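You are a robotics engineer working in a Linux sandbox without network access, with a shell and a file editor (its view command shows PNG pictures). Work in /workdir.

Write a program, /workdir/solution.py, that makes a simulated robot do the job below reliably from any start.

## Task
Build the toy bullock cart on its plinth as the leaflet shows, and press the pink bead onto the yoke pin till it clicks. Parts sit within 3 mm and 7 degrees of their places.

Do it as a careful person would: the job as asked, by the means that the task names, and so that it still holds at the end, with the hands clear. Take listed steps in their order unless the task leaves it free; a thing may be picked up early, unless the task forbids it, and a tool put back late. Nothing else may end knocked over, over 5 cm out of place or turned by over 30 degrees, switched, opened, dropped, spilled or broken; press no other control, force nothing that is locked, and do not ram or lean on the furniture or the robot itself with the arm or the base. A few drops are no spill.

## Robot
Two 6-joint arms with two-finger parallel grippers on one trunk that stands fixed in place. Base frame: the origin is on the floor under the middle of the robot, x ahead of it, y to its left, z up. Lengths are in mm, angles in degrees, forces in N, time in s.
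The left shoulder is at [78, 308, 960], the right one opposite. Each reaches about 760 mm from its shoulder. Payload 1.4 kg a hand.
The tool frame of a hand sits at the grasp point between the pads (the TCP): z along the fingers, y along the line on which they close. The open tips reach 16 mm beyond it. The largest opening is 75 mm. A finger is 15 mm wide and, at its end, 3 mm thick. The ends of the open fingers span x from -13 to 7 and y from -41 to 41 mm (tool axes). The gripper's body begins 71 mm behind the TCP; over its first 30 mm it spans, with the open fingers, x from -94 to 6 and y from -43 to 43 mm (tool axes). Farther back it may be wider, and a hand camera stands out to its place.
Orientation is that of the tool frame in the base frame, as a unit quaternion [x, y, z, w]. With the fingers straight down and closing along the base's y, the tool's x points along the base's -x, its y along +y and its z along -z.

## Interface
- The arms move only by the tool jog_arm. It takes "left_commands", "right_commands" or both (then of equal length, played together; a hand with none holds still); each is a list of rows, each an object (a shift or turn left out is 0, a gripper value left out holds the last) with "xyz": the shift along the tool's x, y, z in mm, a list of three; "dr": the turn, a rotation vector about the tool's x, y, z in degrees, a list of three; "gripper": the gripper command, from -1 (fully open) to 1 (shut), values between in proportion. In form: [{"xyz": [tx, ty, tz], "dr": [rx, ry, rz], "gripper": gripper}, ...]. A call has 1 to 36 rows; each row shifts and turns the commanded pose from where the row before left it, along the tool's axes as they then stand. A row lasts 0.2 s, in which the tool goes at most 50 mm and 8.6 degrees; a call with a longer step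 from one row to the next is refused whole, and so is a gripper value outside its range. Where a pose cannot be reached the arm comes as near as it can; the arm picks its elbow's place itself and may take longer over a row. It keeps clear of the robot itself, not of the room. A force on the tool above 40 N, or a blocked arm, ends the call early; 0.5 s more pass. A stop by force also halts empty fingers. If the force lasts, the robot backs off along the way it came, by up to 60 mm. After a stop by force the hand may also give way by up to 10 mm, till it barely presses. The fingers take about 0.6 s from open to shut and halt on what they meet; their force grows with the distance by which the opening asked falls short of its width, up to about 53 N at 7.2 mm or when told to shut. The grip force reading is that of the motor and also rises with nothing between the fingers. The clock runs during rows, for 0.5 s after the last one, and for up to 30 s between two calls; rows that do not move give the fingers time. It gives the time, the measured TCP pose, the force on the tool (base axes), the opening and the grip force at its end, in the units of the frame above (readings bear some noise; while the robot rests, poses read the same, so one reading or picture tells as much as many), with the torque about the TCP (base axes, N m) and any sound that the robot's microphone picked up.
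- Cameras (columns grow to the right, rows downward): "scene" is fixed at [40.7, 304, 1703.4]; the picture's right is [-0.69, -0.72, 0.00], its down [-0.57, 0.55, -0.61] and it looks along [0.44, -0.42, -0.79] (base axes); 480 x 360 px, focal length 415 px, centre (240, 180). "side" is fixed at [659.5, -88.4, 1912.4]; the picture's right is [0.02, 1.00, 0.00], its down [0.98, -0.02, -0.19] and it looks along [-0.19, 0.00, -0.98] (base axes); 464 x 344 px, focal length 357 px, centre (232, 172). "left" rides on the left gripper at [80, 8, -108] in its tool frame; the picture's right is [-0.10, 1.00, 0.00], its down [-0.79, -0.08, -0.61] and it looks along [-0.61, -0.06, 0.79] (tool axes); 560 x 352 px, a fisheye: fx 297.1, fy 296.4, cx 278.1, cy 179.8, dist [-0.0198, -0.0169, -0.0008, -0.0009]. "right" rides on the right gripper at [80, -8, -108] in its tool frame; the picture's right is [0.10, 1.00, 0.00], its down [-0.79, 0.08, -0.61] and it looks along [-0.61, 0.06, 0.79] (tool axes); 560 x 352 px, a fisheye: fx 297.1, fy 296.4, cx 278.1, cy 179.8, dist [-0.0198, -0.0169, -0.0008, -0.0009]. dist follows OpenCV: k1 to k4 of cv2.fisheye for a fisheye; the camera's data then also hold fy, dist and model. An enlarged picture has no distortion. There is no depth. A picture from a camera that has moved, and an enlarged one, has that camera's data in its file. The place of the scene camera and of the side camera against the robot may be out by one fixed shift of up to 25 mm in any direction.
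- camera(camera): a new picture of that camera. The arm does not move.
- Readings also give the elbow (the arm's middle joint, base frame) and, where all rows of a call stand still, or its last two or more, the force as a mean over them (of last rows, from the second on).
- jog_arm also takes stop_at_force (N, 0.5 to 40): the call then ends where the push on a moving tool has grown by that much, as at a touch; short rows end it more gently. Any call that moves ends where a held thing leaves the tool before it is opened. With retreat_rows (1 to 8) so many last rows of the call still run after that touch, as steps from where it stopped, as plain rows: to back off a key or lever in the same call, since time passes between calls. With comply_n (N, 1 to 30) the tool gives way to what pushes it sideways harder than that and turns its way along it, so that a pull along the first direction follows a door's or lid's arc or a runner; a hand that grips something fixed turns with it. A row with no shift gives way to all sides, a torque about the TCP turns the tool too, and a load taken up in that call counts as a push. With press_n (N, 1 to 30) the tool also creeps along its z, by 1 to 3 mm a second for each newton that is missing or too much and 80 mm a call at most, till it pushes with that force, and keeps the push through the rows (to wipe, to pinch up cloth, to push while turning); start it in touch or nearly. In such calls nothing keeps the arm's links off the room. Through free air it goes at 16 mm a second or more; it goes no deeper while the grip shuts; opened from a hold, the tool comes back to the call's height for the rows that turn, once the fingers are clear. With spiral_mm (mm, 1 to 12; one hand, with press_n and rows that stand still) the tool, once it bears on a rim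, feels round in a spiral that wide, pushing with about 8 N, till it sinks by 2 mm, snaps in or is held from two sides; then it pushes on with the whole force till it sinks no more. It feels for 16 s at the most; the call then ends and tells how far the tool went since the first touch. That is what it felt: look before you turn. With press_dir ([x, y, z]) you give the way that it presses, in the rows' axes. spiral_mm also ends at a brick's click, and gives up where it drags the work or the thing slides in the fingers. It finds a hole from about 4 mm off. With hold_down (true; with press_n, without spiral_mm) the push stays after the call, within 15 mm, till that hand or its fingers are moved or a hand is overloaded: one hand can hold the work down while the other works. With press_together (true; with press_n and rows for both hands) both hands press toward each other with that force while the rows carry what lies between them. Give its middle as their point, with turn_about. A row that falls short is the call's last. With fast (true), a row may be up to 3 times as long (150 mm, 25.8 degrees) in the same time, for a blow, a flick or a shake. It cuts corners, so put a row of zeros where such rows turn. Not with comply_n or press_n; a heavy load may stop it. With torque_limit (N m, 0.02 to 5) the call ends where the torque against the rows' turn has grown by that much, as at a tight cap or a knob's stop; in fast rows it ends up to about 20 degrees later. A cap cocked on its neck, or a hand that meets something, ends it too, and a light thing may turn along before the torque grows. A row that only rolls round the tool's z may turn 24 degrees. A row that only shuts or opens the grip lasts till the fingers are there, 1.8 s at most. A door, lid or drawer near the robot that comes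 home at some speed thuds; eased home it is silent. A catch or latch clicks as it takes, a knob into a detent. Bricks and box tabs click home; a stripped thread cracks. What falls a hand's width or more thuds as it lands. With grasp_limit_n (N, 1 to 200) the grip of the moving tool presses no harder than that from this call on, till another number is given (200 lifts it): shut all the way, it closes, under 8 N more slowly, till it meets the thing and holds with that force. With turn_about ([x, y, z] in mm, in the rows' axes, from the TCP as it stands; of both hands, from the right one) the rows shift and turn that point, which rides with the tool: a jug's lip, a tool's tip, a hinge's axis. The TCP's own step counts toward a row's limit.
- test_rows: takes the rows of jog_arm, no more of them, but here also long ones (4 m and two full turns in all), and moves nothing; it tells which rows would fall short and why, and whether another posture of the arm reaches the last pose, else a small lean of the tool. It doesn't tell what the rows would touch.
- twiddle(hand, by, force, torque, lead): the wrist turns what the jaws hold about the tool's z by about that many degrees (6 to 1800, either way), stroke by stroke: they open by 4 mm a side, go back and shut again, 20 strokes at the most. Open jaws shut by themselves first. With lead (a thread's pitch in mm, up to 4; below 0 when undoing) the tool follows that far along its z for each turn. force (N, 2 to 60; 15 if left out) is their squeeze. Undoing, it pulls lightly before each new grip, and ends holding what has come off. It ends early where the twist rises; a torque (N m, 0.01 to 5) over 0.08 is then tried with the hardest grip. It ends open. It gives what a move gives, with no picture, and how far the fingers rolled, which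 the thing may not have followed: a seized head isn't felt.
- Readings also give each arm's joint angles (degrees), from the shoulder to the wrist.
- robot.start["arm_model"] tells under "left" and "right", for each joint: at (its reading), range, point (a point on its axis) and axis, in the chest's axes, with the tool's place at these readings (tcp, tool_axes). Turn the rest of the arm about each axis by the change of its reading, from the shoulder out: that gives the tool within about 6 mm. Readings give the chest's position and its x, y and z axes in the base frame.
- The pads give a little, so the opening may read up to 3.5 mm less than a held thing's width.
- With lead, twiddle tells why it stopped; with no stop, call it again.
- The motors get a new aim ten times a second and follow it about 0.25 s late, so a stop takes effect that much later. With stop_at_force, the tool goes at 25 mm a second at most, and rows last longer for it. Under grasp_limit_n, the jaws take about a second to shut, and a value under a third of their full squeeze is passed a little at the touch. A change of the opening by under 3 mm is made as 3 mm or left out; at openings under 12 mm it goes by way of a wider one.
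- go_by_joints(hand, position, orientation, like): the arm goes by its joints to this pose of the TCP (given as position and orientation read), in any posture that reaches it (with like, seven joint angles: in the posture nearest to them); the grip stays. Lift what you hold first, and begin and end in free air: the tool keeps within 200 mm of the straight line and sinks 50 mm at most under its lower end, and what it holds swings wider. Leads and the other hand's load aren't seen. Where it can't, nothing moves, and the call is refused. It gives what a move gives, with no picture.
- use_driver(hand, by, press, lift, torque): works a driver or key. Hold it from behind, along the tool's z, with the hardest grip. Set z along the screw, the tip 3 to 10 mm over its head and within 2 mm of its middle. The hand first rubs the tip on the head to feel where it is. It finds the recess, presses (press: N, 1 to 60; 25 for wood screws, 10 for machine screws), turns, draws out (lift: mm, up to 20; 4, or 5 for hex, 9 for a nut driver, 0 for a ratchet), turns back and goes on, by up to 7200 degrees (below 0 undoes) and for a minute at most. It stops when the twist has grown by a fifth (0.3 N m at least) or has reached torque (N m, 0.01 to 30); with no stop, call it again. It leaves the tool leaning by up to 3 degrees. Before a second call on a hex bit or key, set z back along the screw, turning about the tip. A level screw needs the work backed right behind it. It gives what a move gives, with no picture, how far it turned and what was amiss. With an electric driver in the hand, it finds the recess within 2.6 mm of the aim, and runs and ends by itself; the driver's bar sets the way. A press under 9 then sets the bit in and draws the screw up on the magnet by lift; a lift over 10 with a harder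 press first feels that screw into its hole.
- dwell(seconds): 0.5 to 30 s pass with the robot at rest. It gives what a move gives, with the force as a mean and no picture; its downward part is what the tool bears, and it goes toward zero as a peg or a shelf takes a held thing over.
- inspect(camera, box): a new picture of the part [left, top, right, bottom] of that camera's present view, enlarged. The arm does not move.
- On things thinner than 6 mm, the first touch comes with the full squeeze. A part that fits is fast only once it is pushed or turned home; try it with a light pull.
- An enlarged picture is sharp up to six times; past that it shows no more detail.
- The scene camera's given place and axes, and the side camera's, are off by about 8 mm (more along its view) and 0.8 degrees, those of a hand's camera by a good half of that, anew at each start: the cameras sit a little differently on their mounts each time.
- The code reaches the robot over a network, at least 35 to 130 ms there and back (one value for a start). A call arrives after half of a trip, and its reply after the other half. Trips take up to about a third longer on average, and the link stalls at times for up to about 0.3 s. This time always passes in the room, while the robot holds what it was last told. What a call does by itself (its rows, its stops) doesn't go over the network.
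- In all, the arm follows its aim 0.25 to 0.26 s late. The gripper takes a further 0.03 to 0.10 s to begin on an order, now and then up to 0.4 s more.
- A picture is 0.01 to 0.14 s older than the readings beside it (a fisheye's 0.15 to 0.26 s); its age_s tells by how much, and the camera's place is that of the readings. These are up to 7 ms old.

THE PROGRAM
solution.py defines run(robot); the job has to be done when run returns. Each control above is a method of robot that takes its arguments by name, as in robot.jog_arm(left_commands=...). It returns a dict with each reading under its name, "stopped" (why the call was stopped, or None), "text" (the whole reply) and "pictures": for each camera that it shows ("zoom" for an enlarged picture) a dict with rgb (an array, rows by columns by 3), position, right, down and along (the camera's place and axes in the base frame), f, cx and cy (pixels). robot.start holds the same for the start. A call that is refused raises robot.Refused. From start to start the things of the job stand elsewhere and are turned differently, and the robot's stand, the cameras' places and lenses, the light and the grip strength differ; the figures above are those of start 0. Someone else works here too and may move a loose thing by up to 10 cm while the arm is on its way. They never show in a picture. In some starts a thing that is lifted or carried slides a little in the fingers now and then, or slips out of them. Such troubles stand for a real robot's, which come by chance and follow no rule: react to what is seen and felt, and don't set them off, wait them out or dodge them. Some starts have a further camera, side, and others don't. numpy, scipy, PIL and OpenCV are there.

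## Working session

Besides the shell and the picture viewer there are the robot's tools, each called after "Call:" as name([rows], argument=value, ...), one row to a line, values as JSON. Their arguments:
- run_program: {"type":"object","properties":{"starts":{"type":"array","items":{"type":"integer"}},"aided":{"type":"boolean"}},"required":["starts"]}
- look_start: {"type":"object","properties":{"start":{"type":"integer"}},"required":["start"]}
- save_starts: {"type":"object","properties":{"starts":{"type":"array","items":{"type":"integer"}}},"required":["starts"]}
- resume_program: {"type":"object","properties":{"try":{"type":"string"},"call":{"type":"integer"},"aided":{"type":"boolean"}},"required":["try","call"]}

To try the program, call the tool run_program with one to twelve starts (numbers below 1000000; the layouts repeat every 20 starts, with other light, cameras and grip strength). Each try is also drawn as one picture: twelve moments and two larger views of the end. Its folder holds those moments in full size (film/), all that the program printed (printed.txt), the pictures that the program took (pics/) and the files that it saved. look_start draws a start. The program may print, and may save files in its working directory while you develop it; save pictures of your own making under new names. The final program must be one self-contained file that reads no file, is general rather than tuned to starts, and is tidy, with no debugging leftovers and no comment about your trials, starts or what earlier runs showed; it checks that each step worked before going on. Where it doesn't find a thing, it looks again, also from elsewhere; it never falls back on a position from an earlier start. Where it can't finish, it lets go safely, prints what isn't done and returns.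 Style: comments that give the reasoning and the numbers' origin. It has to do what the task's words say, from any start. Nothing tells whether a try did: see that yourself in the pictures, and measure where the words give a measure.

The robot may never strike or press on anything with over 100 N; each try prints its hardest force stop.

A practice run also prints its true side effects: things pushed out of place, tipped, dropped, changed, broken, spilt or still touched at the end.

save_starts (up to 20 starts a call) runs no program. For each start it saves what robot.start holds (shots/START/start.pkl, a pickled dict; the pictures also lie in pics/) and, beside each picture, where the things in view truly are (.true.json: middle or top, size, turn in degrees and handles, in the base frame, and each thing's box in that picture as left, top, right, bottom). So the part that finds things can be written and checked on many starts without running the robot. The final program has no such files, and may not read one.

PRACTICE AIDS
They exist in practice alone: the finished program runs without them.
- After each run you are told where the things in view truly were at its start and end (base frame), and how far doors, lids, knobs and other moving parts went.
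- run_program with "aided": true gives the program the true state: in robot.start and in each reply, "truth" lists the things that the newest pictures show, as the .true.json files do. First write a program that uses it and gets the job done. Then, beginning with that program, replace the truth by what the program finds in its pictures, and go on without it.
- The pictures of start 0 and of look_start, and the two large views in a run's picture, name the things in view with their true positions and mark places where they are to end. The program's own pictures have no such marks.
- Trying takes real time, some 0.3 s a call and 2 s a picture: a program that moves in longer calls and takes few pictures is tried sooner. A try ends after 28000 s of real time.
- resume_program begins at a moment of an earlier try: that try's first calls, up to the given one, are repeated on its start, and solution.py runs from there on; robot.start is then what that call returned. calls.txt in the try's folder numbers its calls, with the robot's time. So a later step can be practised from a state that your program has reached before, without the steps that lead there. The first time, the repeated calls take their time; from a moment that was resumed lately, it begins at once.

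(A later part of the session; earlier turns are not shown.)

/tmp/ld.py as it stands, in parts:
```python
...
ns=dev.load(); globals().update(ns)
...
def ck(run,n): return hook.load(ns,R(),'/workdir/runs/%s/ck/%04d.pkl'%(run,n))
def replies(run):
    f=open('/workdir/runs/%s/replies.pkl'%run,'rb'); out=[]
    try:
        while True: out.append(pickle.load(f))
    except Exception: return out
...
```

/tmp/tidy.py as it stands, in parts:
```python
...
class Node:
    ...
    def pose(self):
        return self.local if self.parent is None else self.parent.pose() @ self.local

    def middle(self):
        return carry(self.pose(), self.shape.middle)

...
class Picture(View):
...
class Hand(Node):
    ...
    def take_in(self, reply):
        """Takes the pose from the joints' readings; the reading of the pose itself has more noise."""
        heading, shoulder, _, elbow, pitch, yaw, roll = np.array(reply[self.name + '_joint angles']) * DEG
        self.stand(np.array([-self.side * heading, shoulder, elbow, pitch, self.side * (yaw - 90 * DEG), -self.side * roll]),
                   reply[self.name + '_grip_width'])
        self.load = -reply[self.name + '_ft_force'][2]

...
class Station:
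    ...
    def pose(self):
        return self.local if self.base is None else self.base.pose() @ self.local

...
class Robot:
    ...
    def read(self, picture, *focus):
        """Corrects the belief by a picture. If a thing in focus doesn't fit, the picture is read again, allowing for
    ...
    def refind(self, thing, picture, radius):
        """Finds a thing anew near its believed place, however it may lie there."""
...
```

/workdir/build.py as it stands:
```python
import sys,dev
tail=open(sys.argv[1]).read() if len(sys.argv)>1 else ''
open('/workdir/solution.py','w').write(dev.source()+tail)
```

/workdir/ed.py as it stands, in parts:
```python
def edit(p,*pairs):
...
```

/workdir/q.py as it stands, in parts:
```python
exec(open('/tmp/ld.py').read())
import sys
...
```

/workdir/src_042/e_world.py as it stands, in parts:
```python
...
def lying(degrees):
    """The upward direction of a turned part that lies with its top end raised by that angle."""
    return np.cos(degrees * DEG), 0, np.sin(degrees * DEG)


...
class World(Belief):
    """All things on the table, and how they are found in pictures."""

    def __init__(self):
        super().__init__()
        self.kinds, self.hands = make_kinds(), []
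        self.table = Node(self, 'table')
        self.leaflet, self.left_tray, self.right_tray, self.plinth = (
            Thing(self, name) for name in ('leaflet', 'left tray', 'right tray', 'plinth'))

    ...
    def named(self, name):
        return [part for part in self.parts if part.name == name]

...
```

View /workdir/v/f.png

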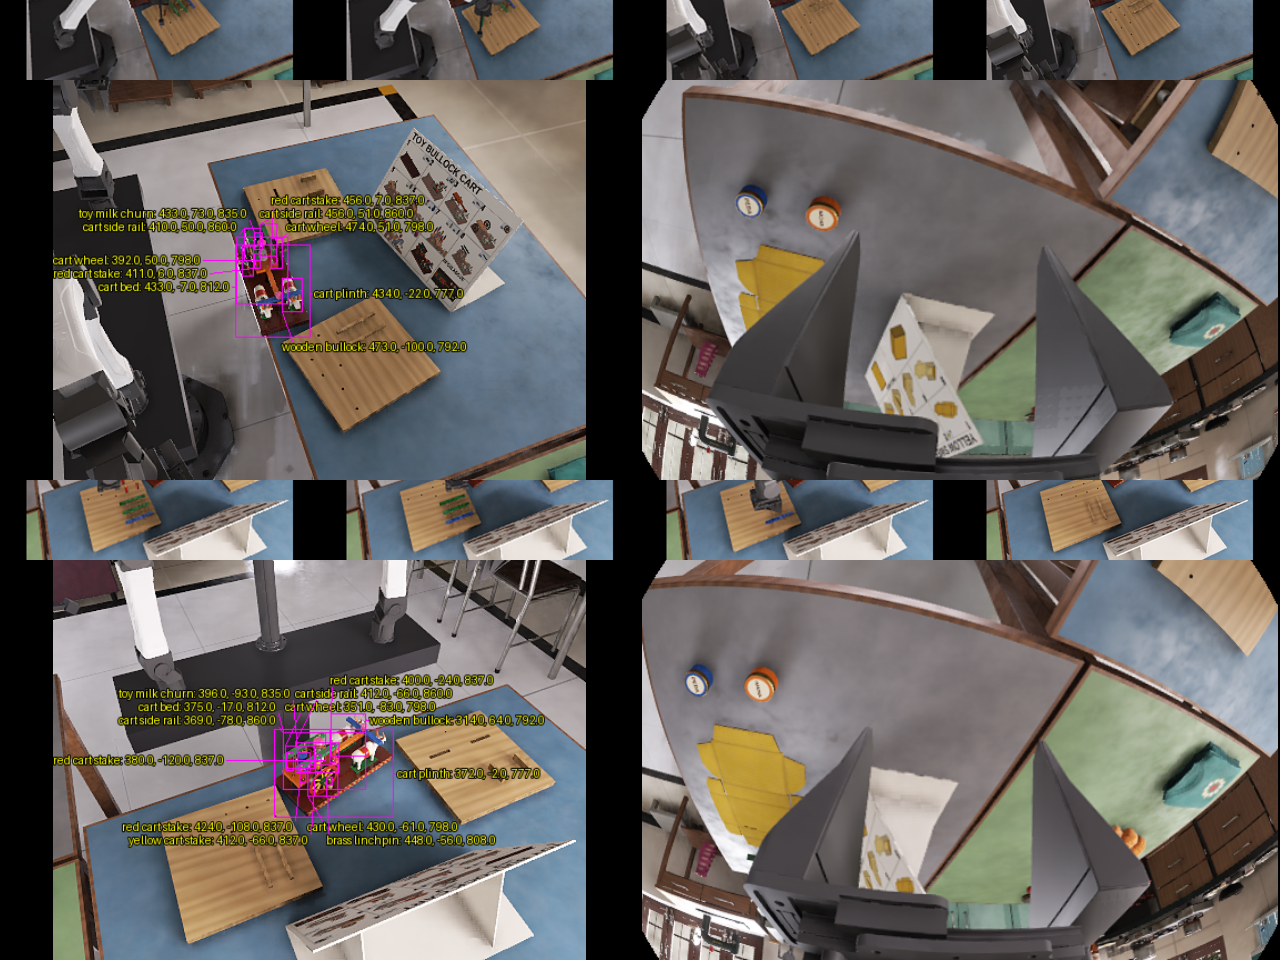

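View /workdir/v/t.png

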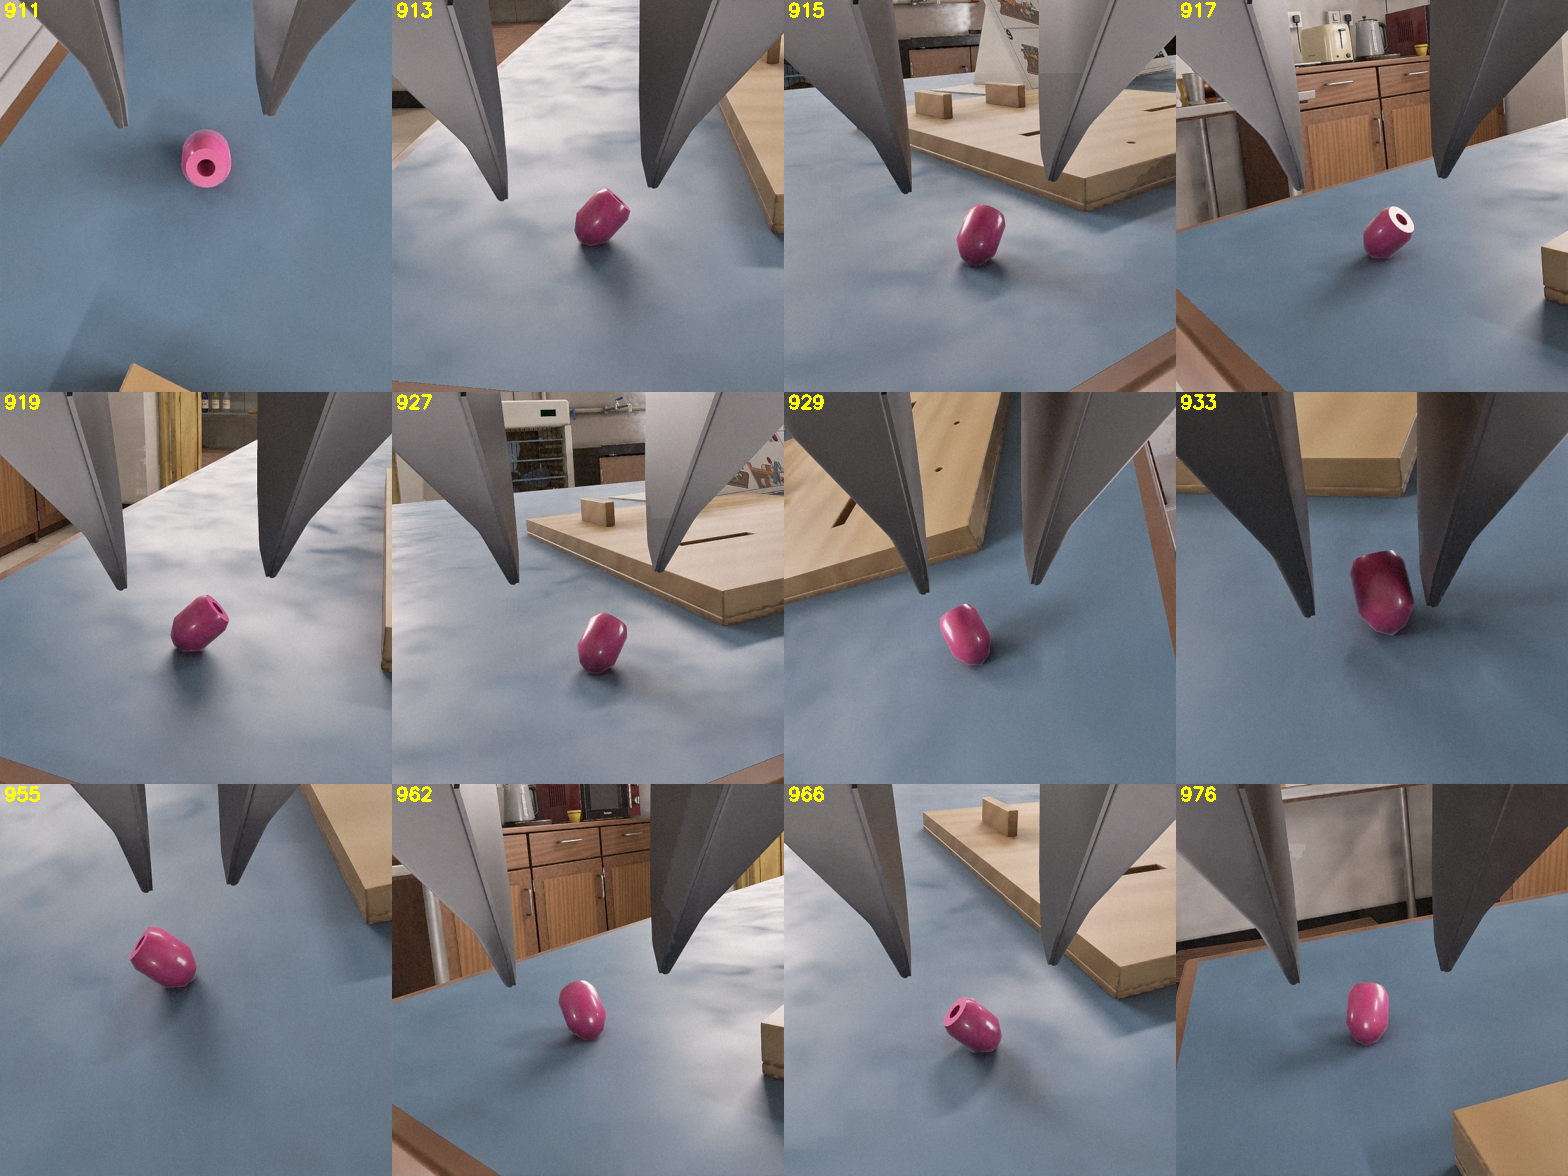

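```bash
cd /workdir && python - <<'EOF'
from ed import edit
edit('e', ("[lying(0), Z, lying(78), -Z], 3, (9.5, 0))", "[lying(0), Z, lying(78), -Z, lying(-38)], 3, (9.5, 0))"))
EOF
sed -n '/def find(self/,$p' src/e_world.py; cat > /tmp/t2.py <<'EOF'
exec(open('/tmp/ld.py').read())
run='042_start65'
rs=replies(run)
for c,calls in ((925,(927,929)),(960,(962,964,966,968)),(972,(974,976))):
  for n in calls:
    job=ck(run,c); w=job.world; bead=w.named('bead')[0]; hand=job.hands[0]
    for h in job.hands: h.take_in(rs[n][2])
    pic=Picture(rs[n][2]['pictures']['zoom'],hand.camera)
    ns['log']=lambda *a:None
    p=job.read(pic,bead); t=time.time(); ok=job.refind(bead,p,30)
    print(n,ok,bead.middle().round(),bead.pose()[:3,2],round(bead.support,2),round(bead.merit,2),round(time.time()-t,1))
EOF
python /tmp/t2.py
```

```text
    def find(self, thing, all_odds, allowed, believed=()):
        """Seeks a thing in these pictures, at the allowed points, and enters it if it is there."""
        shape, guesses = thing.shape, []

        def rest(poses):
            """A turned part that stands upright on a tray has its peg in a hole or over the edge."""
            poses = self.settle(shape, poses)
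            if thing.kind.round:
                ground = self.ground(poses[..., :3, 3])
                poses[..., 2, 3] = np.where((poses[..., 2, 2] > 0.999) & (ground > TABLE_TOP), ground, poses[..., 2, 3])
            return poses

        for odds in all_odds:
            for seed in odds.seeds(shape, allowed, 2 if thing.large else 5):
                guesses += [(score, odds, None, pose) for score, pose in odds.best_poses(shape, thing.kind.turns, seed, rest, 3)]
            for base, local in [*thing.homes, *thing.seats, *believed]:
                pose = local if base is None else base.pose() @ local
                if (base is None or base in self.scenery) and allowed(carry(pose, shape.middle)):
                    guesses.append((1.2 * odds.score(shape, pose[None], 1)[0], odds, base, local))
        before, best, area = self.remember(), (0, None), np.median([shape.face(way)[2] for way in (50, 100, 150)])
        for score, odds, parent, local in sorted(guesses, key=lambda guess: -guess[0])[:5 if thing.large else 15]:
            if 0.55 * score / area > best[0]:      # else it could hardly win
                thing.support = support = self.try_out(thing, odds, parent, local)
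                thing.merit = merit = odds.score(shape, thing.pose()[None], 0.5)[0] / area * support ** 3
                DEBUG.append((thing.name, score, support, 100 * merit, thing.middle()))
                if support > self.FAIR + 0.05 and merit > 0.12 and self.on_table(thing.middle(), (-5, 20)):
                    # Of two poses that fit alike, the one in a rack or seat is the likelier.
                    merit *= max(0.4, 1 - self.overhang(thing) / 8) if parent is None else 1.3
                    if merit > best[0]:
                        best = merit, self.remember()
                self.restore(before)
        if best[0] > 0:
            self.restore(best[1])
            for odds in all_odds:
                odds.add([other for other in self.scenery if other.rides_on(thing)])
        return best[0] > 0


DEBUG = []Traceback (most recent call last):
  File "/tmp/t2.py", line 7, in <module>
    for h in job.hands: h.take_in(rs[n][2])
                        ~~~~~~~~~^^^^^^^^^^
  File "/tmp/sol_z.py", line 1389, in take_in
    heading, shoulder, _, elbow, pitch, yaw, roll = np.array(reply[self.name + '_joint angles']) * DEG
                                                             ~~~~~^^^^^^^^^^^^^^^^^^^^^^^^^^^^^
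KeyError: 'left_joint angles'
```

```bash
cd /workdir && sed -i 's/h.take_in(rs\[n\]\[2\])/h.take_in(rs[n-1][2])/' /tmp/t2.py && python /tmp/t2.py
```

```text
927 True [457. 443. 749.] [-0.38  0.71 -0.59] 0.75 1.15 1.3
929 True [458. 443. 749.] [-0.35  0.71 -0.61] 0.83 1.62 0.9
962 True [463. 445. 748.] [-0.33 -0.7  -0.63] 0.8 1.28 1.4
964 True [463. 444. 747.] [-0.23 -0.89 -0.39] 0.81 1.48 1.1
966 True [461. 446. 748.] [-0.85 -0.48 -0.23] 0.82 1.44 0.9
968 True [466. 447. 748.] [-0.45 -0.7  -0.55] 0.7 0.97 1.2
974 True [463. 448. 747.] [-0.14 -0.99 -0.03] 0.84 1.65 0.8
976 True [466. 447. 749.] [-0.29 -0.71 -0.64] 0.84 1.68 1.4
```

```bash
cd /workdir && python build.py x4.py && cp -r src src_043
```

```text
(no output)
```

Call:
run_program(starts=[69,72])

```text
start 69: the program ran to its end; ended at 1938 s after 943 calls; force stops 0; side effects: none; picture: runs/043_start69/film.png
truly, at the start (base frame, mm): cart plinth middle [455.0, 43.0, 777.0], turned -89.0 degrees; brass linchpin middle [481.0, 214.0, 755.0], turned 8.0 degrees; cart side rail middle [448.0, -193.0, 768.0], turned -86.0 degrees; cart wheel middle [395.0, 306.0, 785.0], turned -90.0 degrees; cart wheel middle [395.0, 431.0, 785.0], turned -90.0 degrees; brass linchpin middle [462.0, 517.0, 755.0], turned -62.0 degrees; cart side rail middle [493.0, -190.0, 768.0], turned -86.0 degrees; red cart stake middle [344.0, -209.0, 777.0], turned 94.0 degrees; wooden bullock middle [555.0, -338.0, 798.0], turned 28.0 degrees; yellow cart stake middle [340.0, -159.0, 777.0], turned 94.0 degrees; red cart stake middle [347.0, -258.0, 777.0], turned 94.0 degrees; red cart stake middle [390.0, -155.0, 777.0], turned 94.0 degrees; cart bed middle [510.0, 368.0, 782.0], turned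 -90.0 degrees; yellow cart stake middle [397.0, -255.0, 777.0], turned 94.0 degrees; red cart stake middle [393.0, -205.0, 777.0], turned 94.0 degrees; toy milk churn middle [251.0, -246.0, 753.0], turned -83.0 degrees
truly, at the end (base frame, mm): cart plinth middle [376.0, 31.0, 777.0], turned 145.0 degrees; brass linchpin middle [401.0, -58.0, 808.0], turned -54.0 degrees; cart side rail middle [423.0, -29.0, 860.0], turned 145.0 degrees; cart wheel middle [459.0, 23.0, 798.0], turned 145.0 degrees; cart wheel middle [412.0, -44.0, 798.0], turned 145.0 degrees; brass linchpin middle [471.0, 38.0, 808.0], turned 10.0 degrees; cart side rail middle [449.0, 8.0, 860.0], turned 145.0 degrees; red cart stake middle [459.0, -54.0, 837.0], turned -103.0 degrees; wooden bullock middle [334.0, 107.0, 792.0], turned 145.0 degrees; yellow cart stake middle [423.0, -29.0, 837.0], turned -22.0 degrees; red cart stake middle [387.0, -4.0, 837.0], turned 138.0 degrees; red cart stake middle [485.0, -17.0, 837.0], turned -162.0 degrees; cart bed middle [389.0, 22.0, 812.0], turned 145.0 degrees; yellow cart stake middle [449.0, 8.0, 837.0], turned 101.0 degrees; red cart stake middle [413.0, 33.0, 837.0], turned -51.0 degrees; toy milk churn middle [247.0, -248.0, 752.0], turned -69.0 degrees
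490 the churn is not between the fingers
528 the churn is not between the fingers
536 there is no way to take the churn to its place
540 there is no way to take the churn to its place
544 there is no way to take the churn to its place
550 there is no way to take the churn to its place
554 there is no way to take the churn to its place
554 giving up on churn
901 there is no way to take the bead to its place
907 there is no way to take the bead to its place
913 there is no way to take the bead to its place
919 there is no way to take the bead to its place
925 there is no way to take the bead to its place
931 there is no way to take the bead to its place
937 there is no way to take the bead to its place
937 giving up on bead
DONE fitted 17 calls 943 t 1938

start 72: the program ran to its end; ended at 1637 s after 859 calls; force stops 0; side effects: none; picture: runs/043_start72/film.png
truly, at the start (base frame, mm): cart plinth middle [473.0, 11.0, 777.0], turned -89.0 degrees; brass linchpin middle [348.0, 467.0, 755.0], turned -8.0 degrees; cart side rail middle [445.0, -222.0, 768.0], turned -90.0 degrees; cart wheel middle [395.0, 256.0, 785.0], turned -90.0 degrees; cart wheel middle [395.0, 381.0, 785.0], turned -90.0 degrees; brass linchpin middle [304.0, 470.0, 755.0], turned 117.0 degrees; cart side rail middle [490.0, -222.0, 768.0], turned -90.0 degrees; red cart stake middle [340.0, -230.0, 777.0], turned 90.0 degrees; wooden bullock middle [647.0, -212.0, 753.0], turned -89.0 degrees; yellow cart stake middle [340.0, -180.0, 777.0], turned 90.0 degrees; red cart stake middle [340.0, -280.0, 777.0], turned 90.0 degrees; red cart stake middle [390.0, -180.0, 777.0], turned 90.0 degrees; cart bed middle [510.0, 318.0, 782.0], turned -90.0 degrees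; yellow cart stake middle [390.0, -280.0, 777.0], turned 90.0 degrees; red cart stake middle [390.0, -230.0, 777.0], turned 90.0 degrees; toy milk churn middle [239.0, -262.0, 752.0], turned -30.0 degrees
truly, at the end (base frame, mm): cart plinth middle [386.0, 11.0, 777.0], turned 160.0 degrees; brass linchpin middle [434.0, -71.0, 808.0], turned 105.0 degrees; cart side rail middle [446.0, -36.0, 860.0], turned 160.0 degrees; cart wheel middle [439.0, -53.0, 799.0], turned 160.0 degrees; cart wheel middle [467.0, 24.0, 798.0], turned 160.0 degrees; brass linchpin middle [475.0, 41.0, 808.0], turned 114.0 degrees; cart side rail middle [462.0, 7.0, 860.0], turned 160.0 degrees; red cart stake middle [487.0, -51.0, 837.0], turned 101.0 degrees; wooden bullock middle [325.0, 73.0, 792.0], turned 160.0 degrees; yellow cart stake middle [446.0, -36.0, 837.0], turned 71.0 degrees; red cart stake middle [420.0, 22.0, 837.0], turned -60.0 degrees; red cart stake middle [404.0, -21.0, 837.0], turned 113.0 degrees; cart bed middle [400.0, 5.0, 812.0], turned 160.0 degrees; yellow cart stake middle [461.0, 7.0, 837.0], turned 118.0 degrees; red cart stake middle [502.0, -8.0, 837.0], turned 28.0 degrees; toy milk churn middle [474.0, -22.0, 835.0], turned 19.0 degrees
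173 the bullock is not between the fingers
DONE fitted 19 calls 859 t 1637
```

```bash
cd /workdir; grep CHECKPOINT runs/043_start69/log.txt; cat runs/043_start69/printed.txt | tail -30
```

```text
[0 0/0] CHECKPOINT 0 0
[66 162/243] CHECKPOINT 66 0
[140 299/467] CHECKPOINT 140 1
[180 361/571] CHECKPOINT 180 2
[241 455/767] CHECKPOINT 241 3
[307 550/929] CHECKPOINT 307 4
[347 605/1024] CHECKPOINT 347 5
[394 697/1140] CHECKPOINT 394 6
[430 755/1203] CHECKPOINT 430 7
[462 813/1269] CHECKPOINT 462 8
[496 874/1332] CHECKPOINT 496 8
[534 938/1401] CHECKPOINT 534 8
[538 961/1431] CHECKPOINT 538 8
[542 979/1457] CHECKPOINT 542 8
[548 1004/1488] CHECKPOINT 548 8
[552 1022/1514] CHECKPOINT 552 8
[554 1025/1530] CHECKPOINT 554 8
[591 1098/1601] CHECKPOINT 591 9
[620 1154/1669] CHECKPOINT 620 10
[648 1225/1758] CHECKPOINT 648 11
[681 1284/1834] CHECKPOINT 681 12
[727 1356/1931] CHECKPOINT 727 13
[751 1409/2000] CHECKPOINT 751 14
[791 1479/2158] CHECKPOINT 791 15
[831 1554/2327] CHECKPOINT 831 16
[901 1654/2554] CHECKPOINT 901 17
[905 1691/2649] CHECKPOINT 905 17
[911 1730/2753] CHECKPOINT 911 17
[917 1769/2854] CHECKPOINT 917 17
[923 1809/2956] CHECKPOINT 923 17
[929 1848/3059] CHECKPOINT 929 17
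[935 1887/3165] CHECKPOINT 935 17
[937 1891/3228] CHECKPOINT 937 17
490 the churn is not between the fingers
528 the churn is not between the fingers
536 there is no way to take the churn to its place
540 there is no way to take the churn to its place
544 there is no way to take the churn to its place
550 there is no way to take the churn to its place
554 there is no way to take the churn to its place
554 giving up on churn
901 there is no way to take the bead to its place
907 there is no way to take the bead to its place
913 there is no way to take the bead to its place
919 there is no way to take the bead to its place
925 there is no way to take the bead to its place
931 there is no way to take the bead to its place
937 there is no way to take the bead to its place
937 giving up on bead
DONE fitted 17 calls 943 t 1938
```

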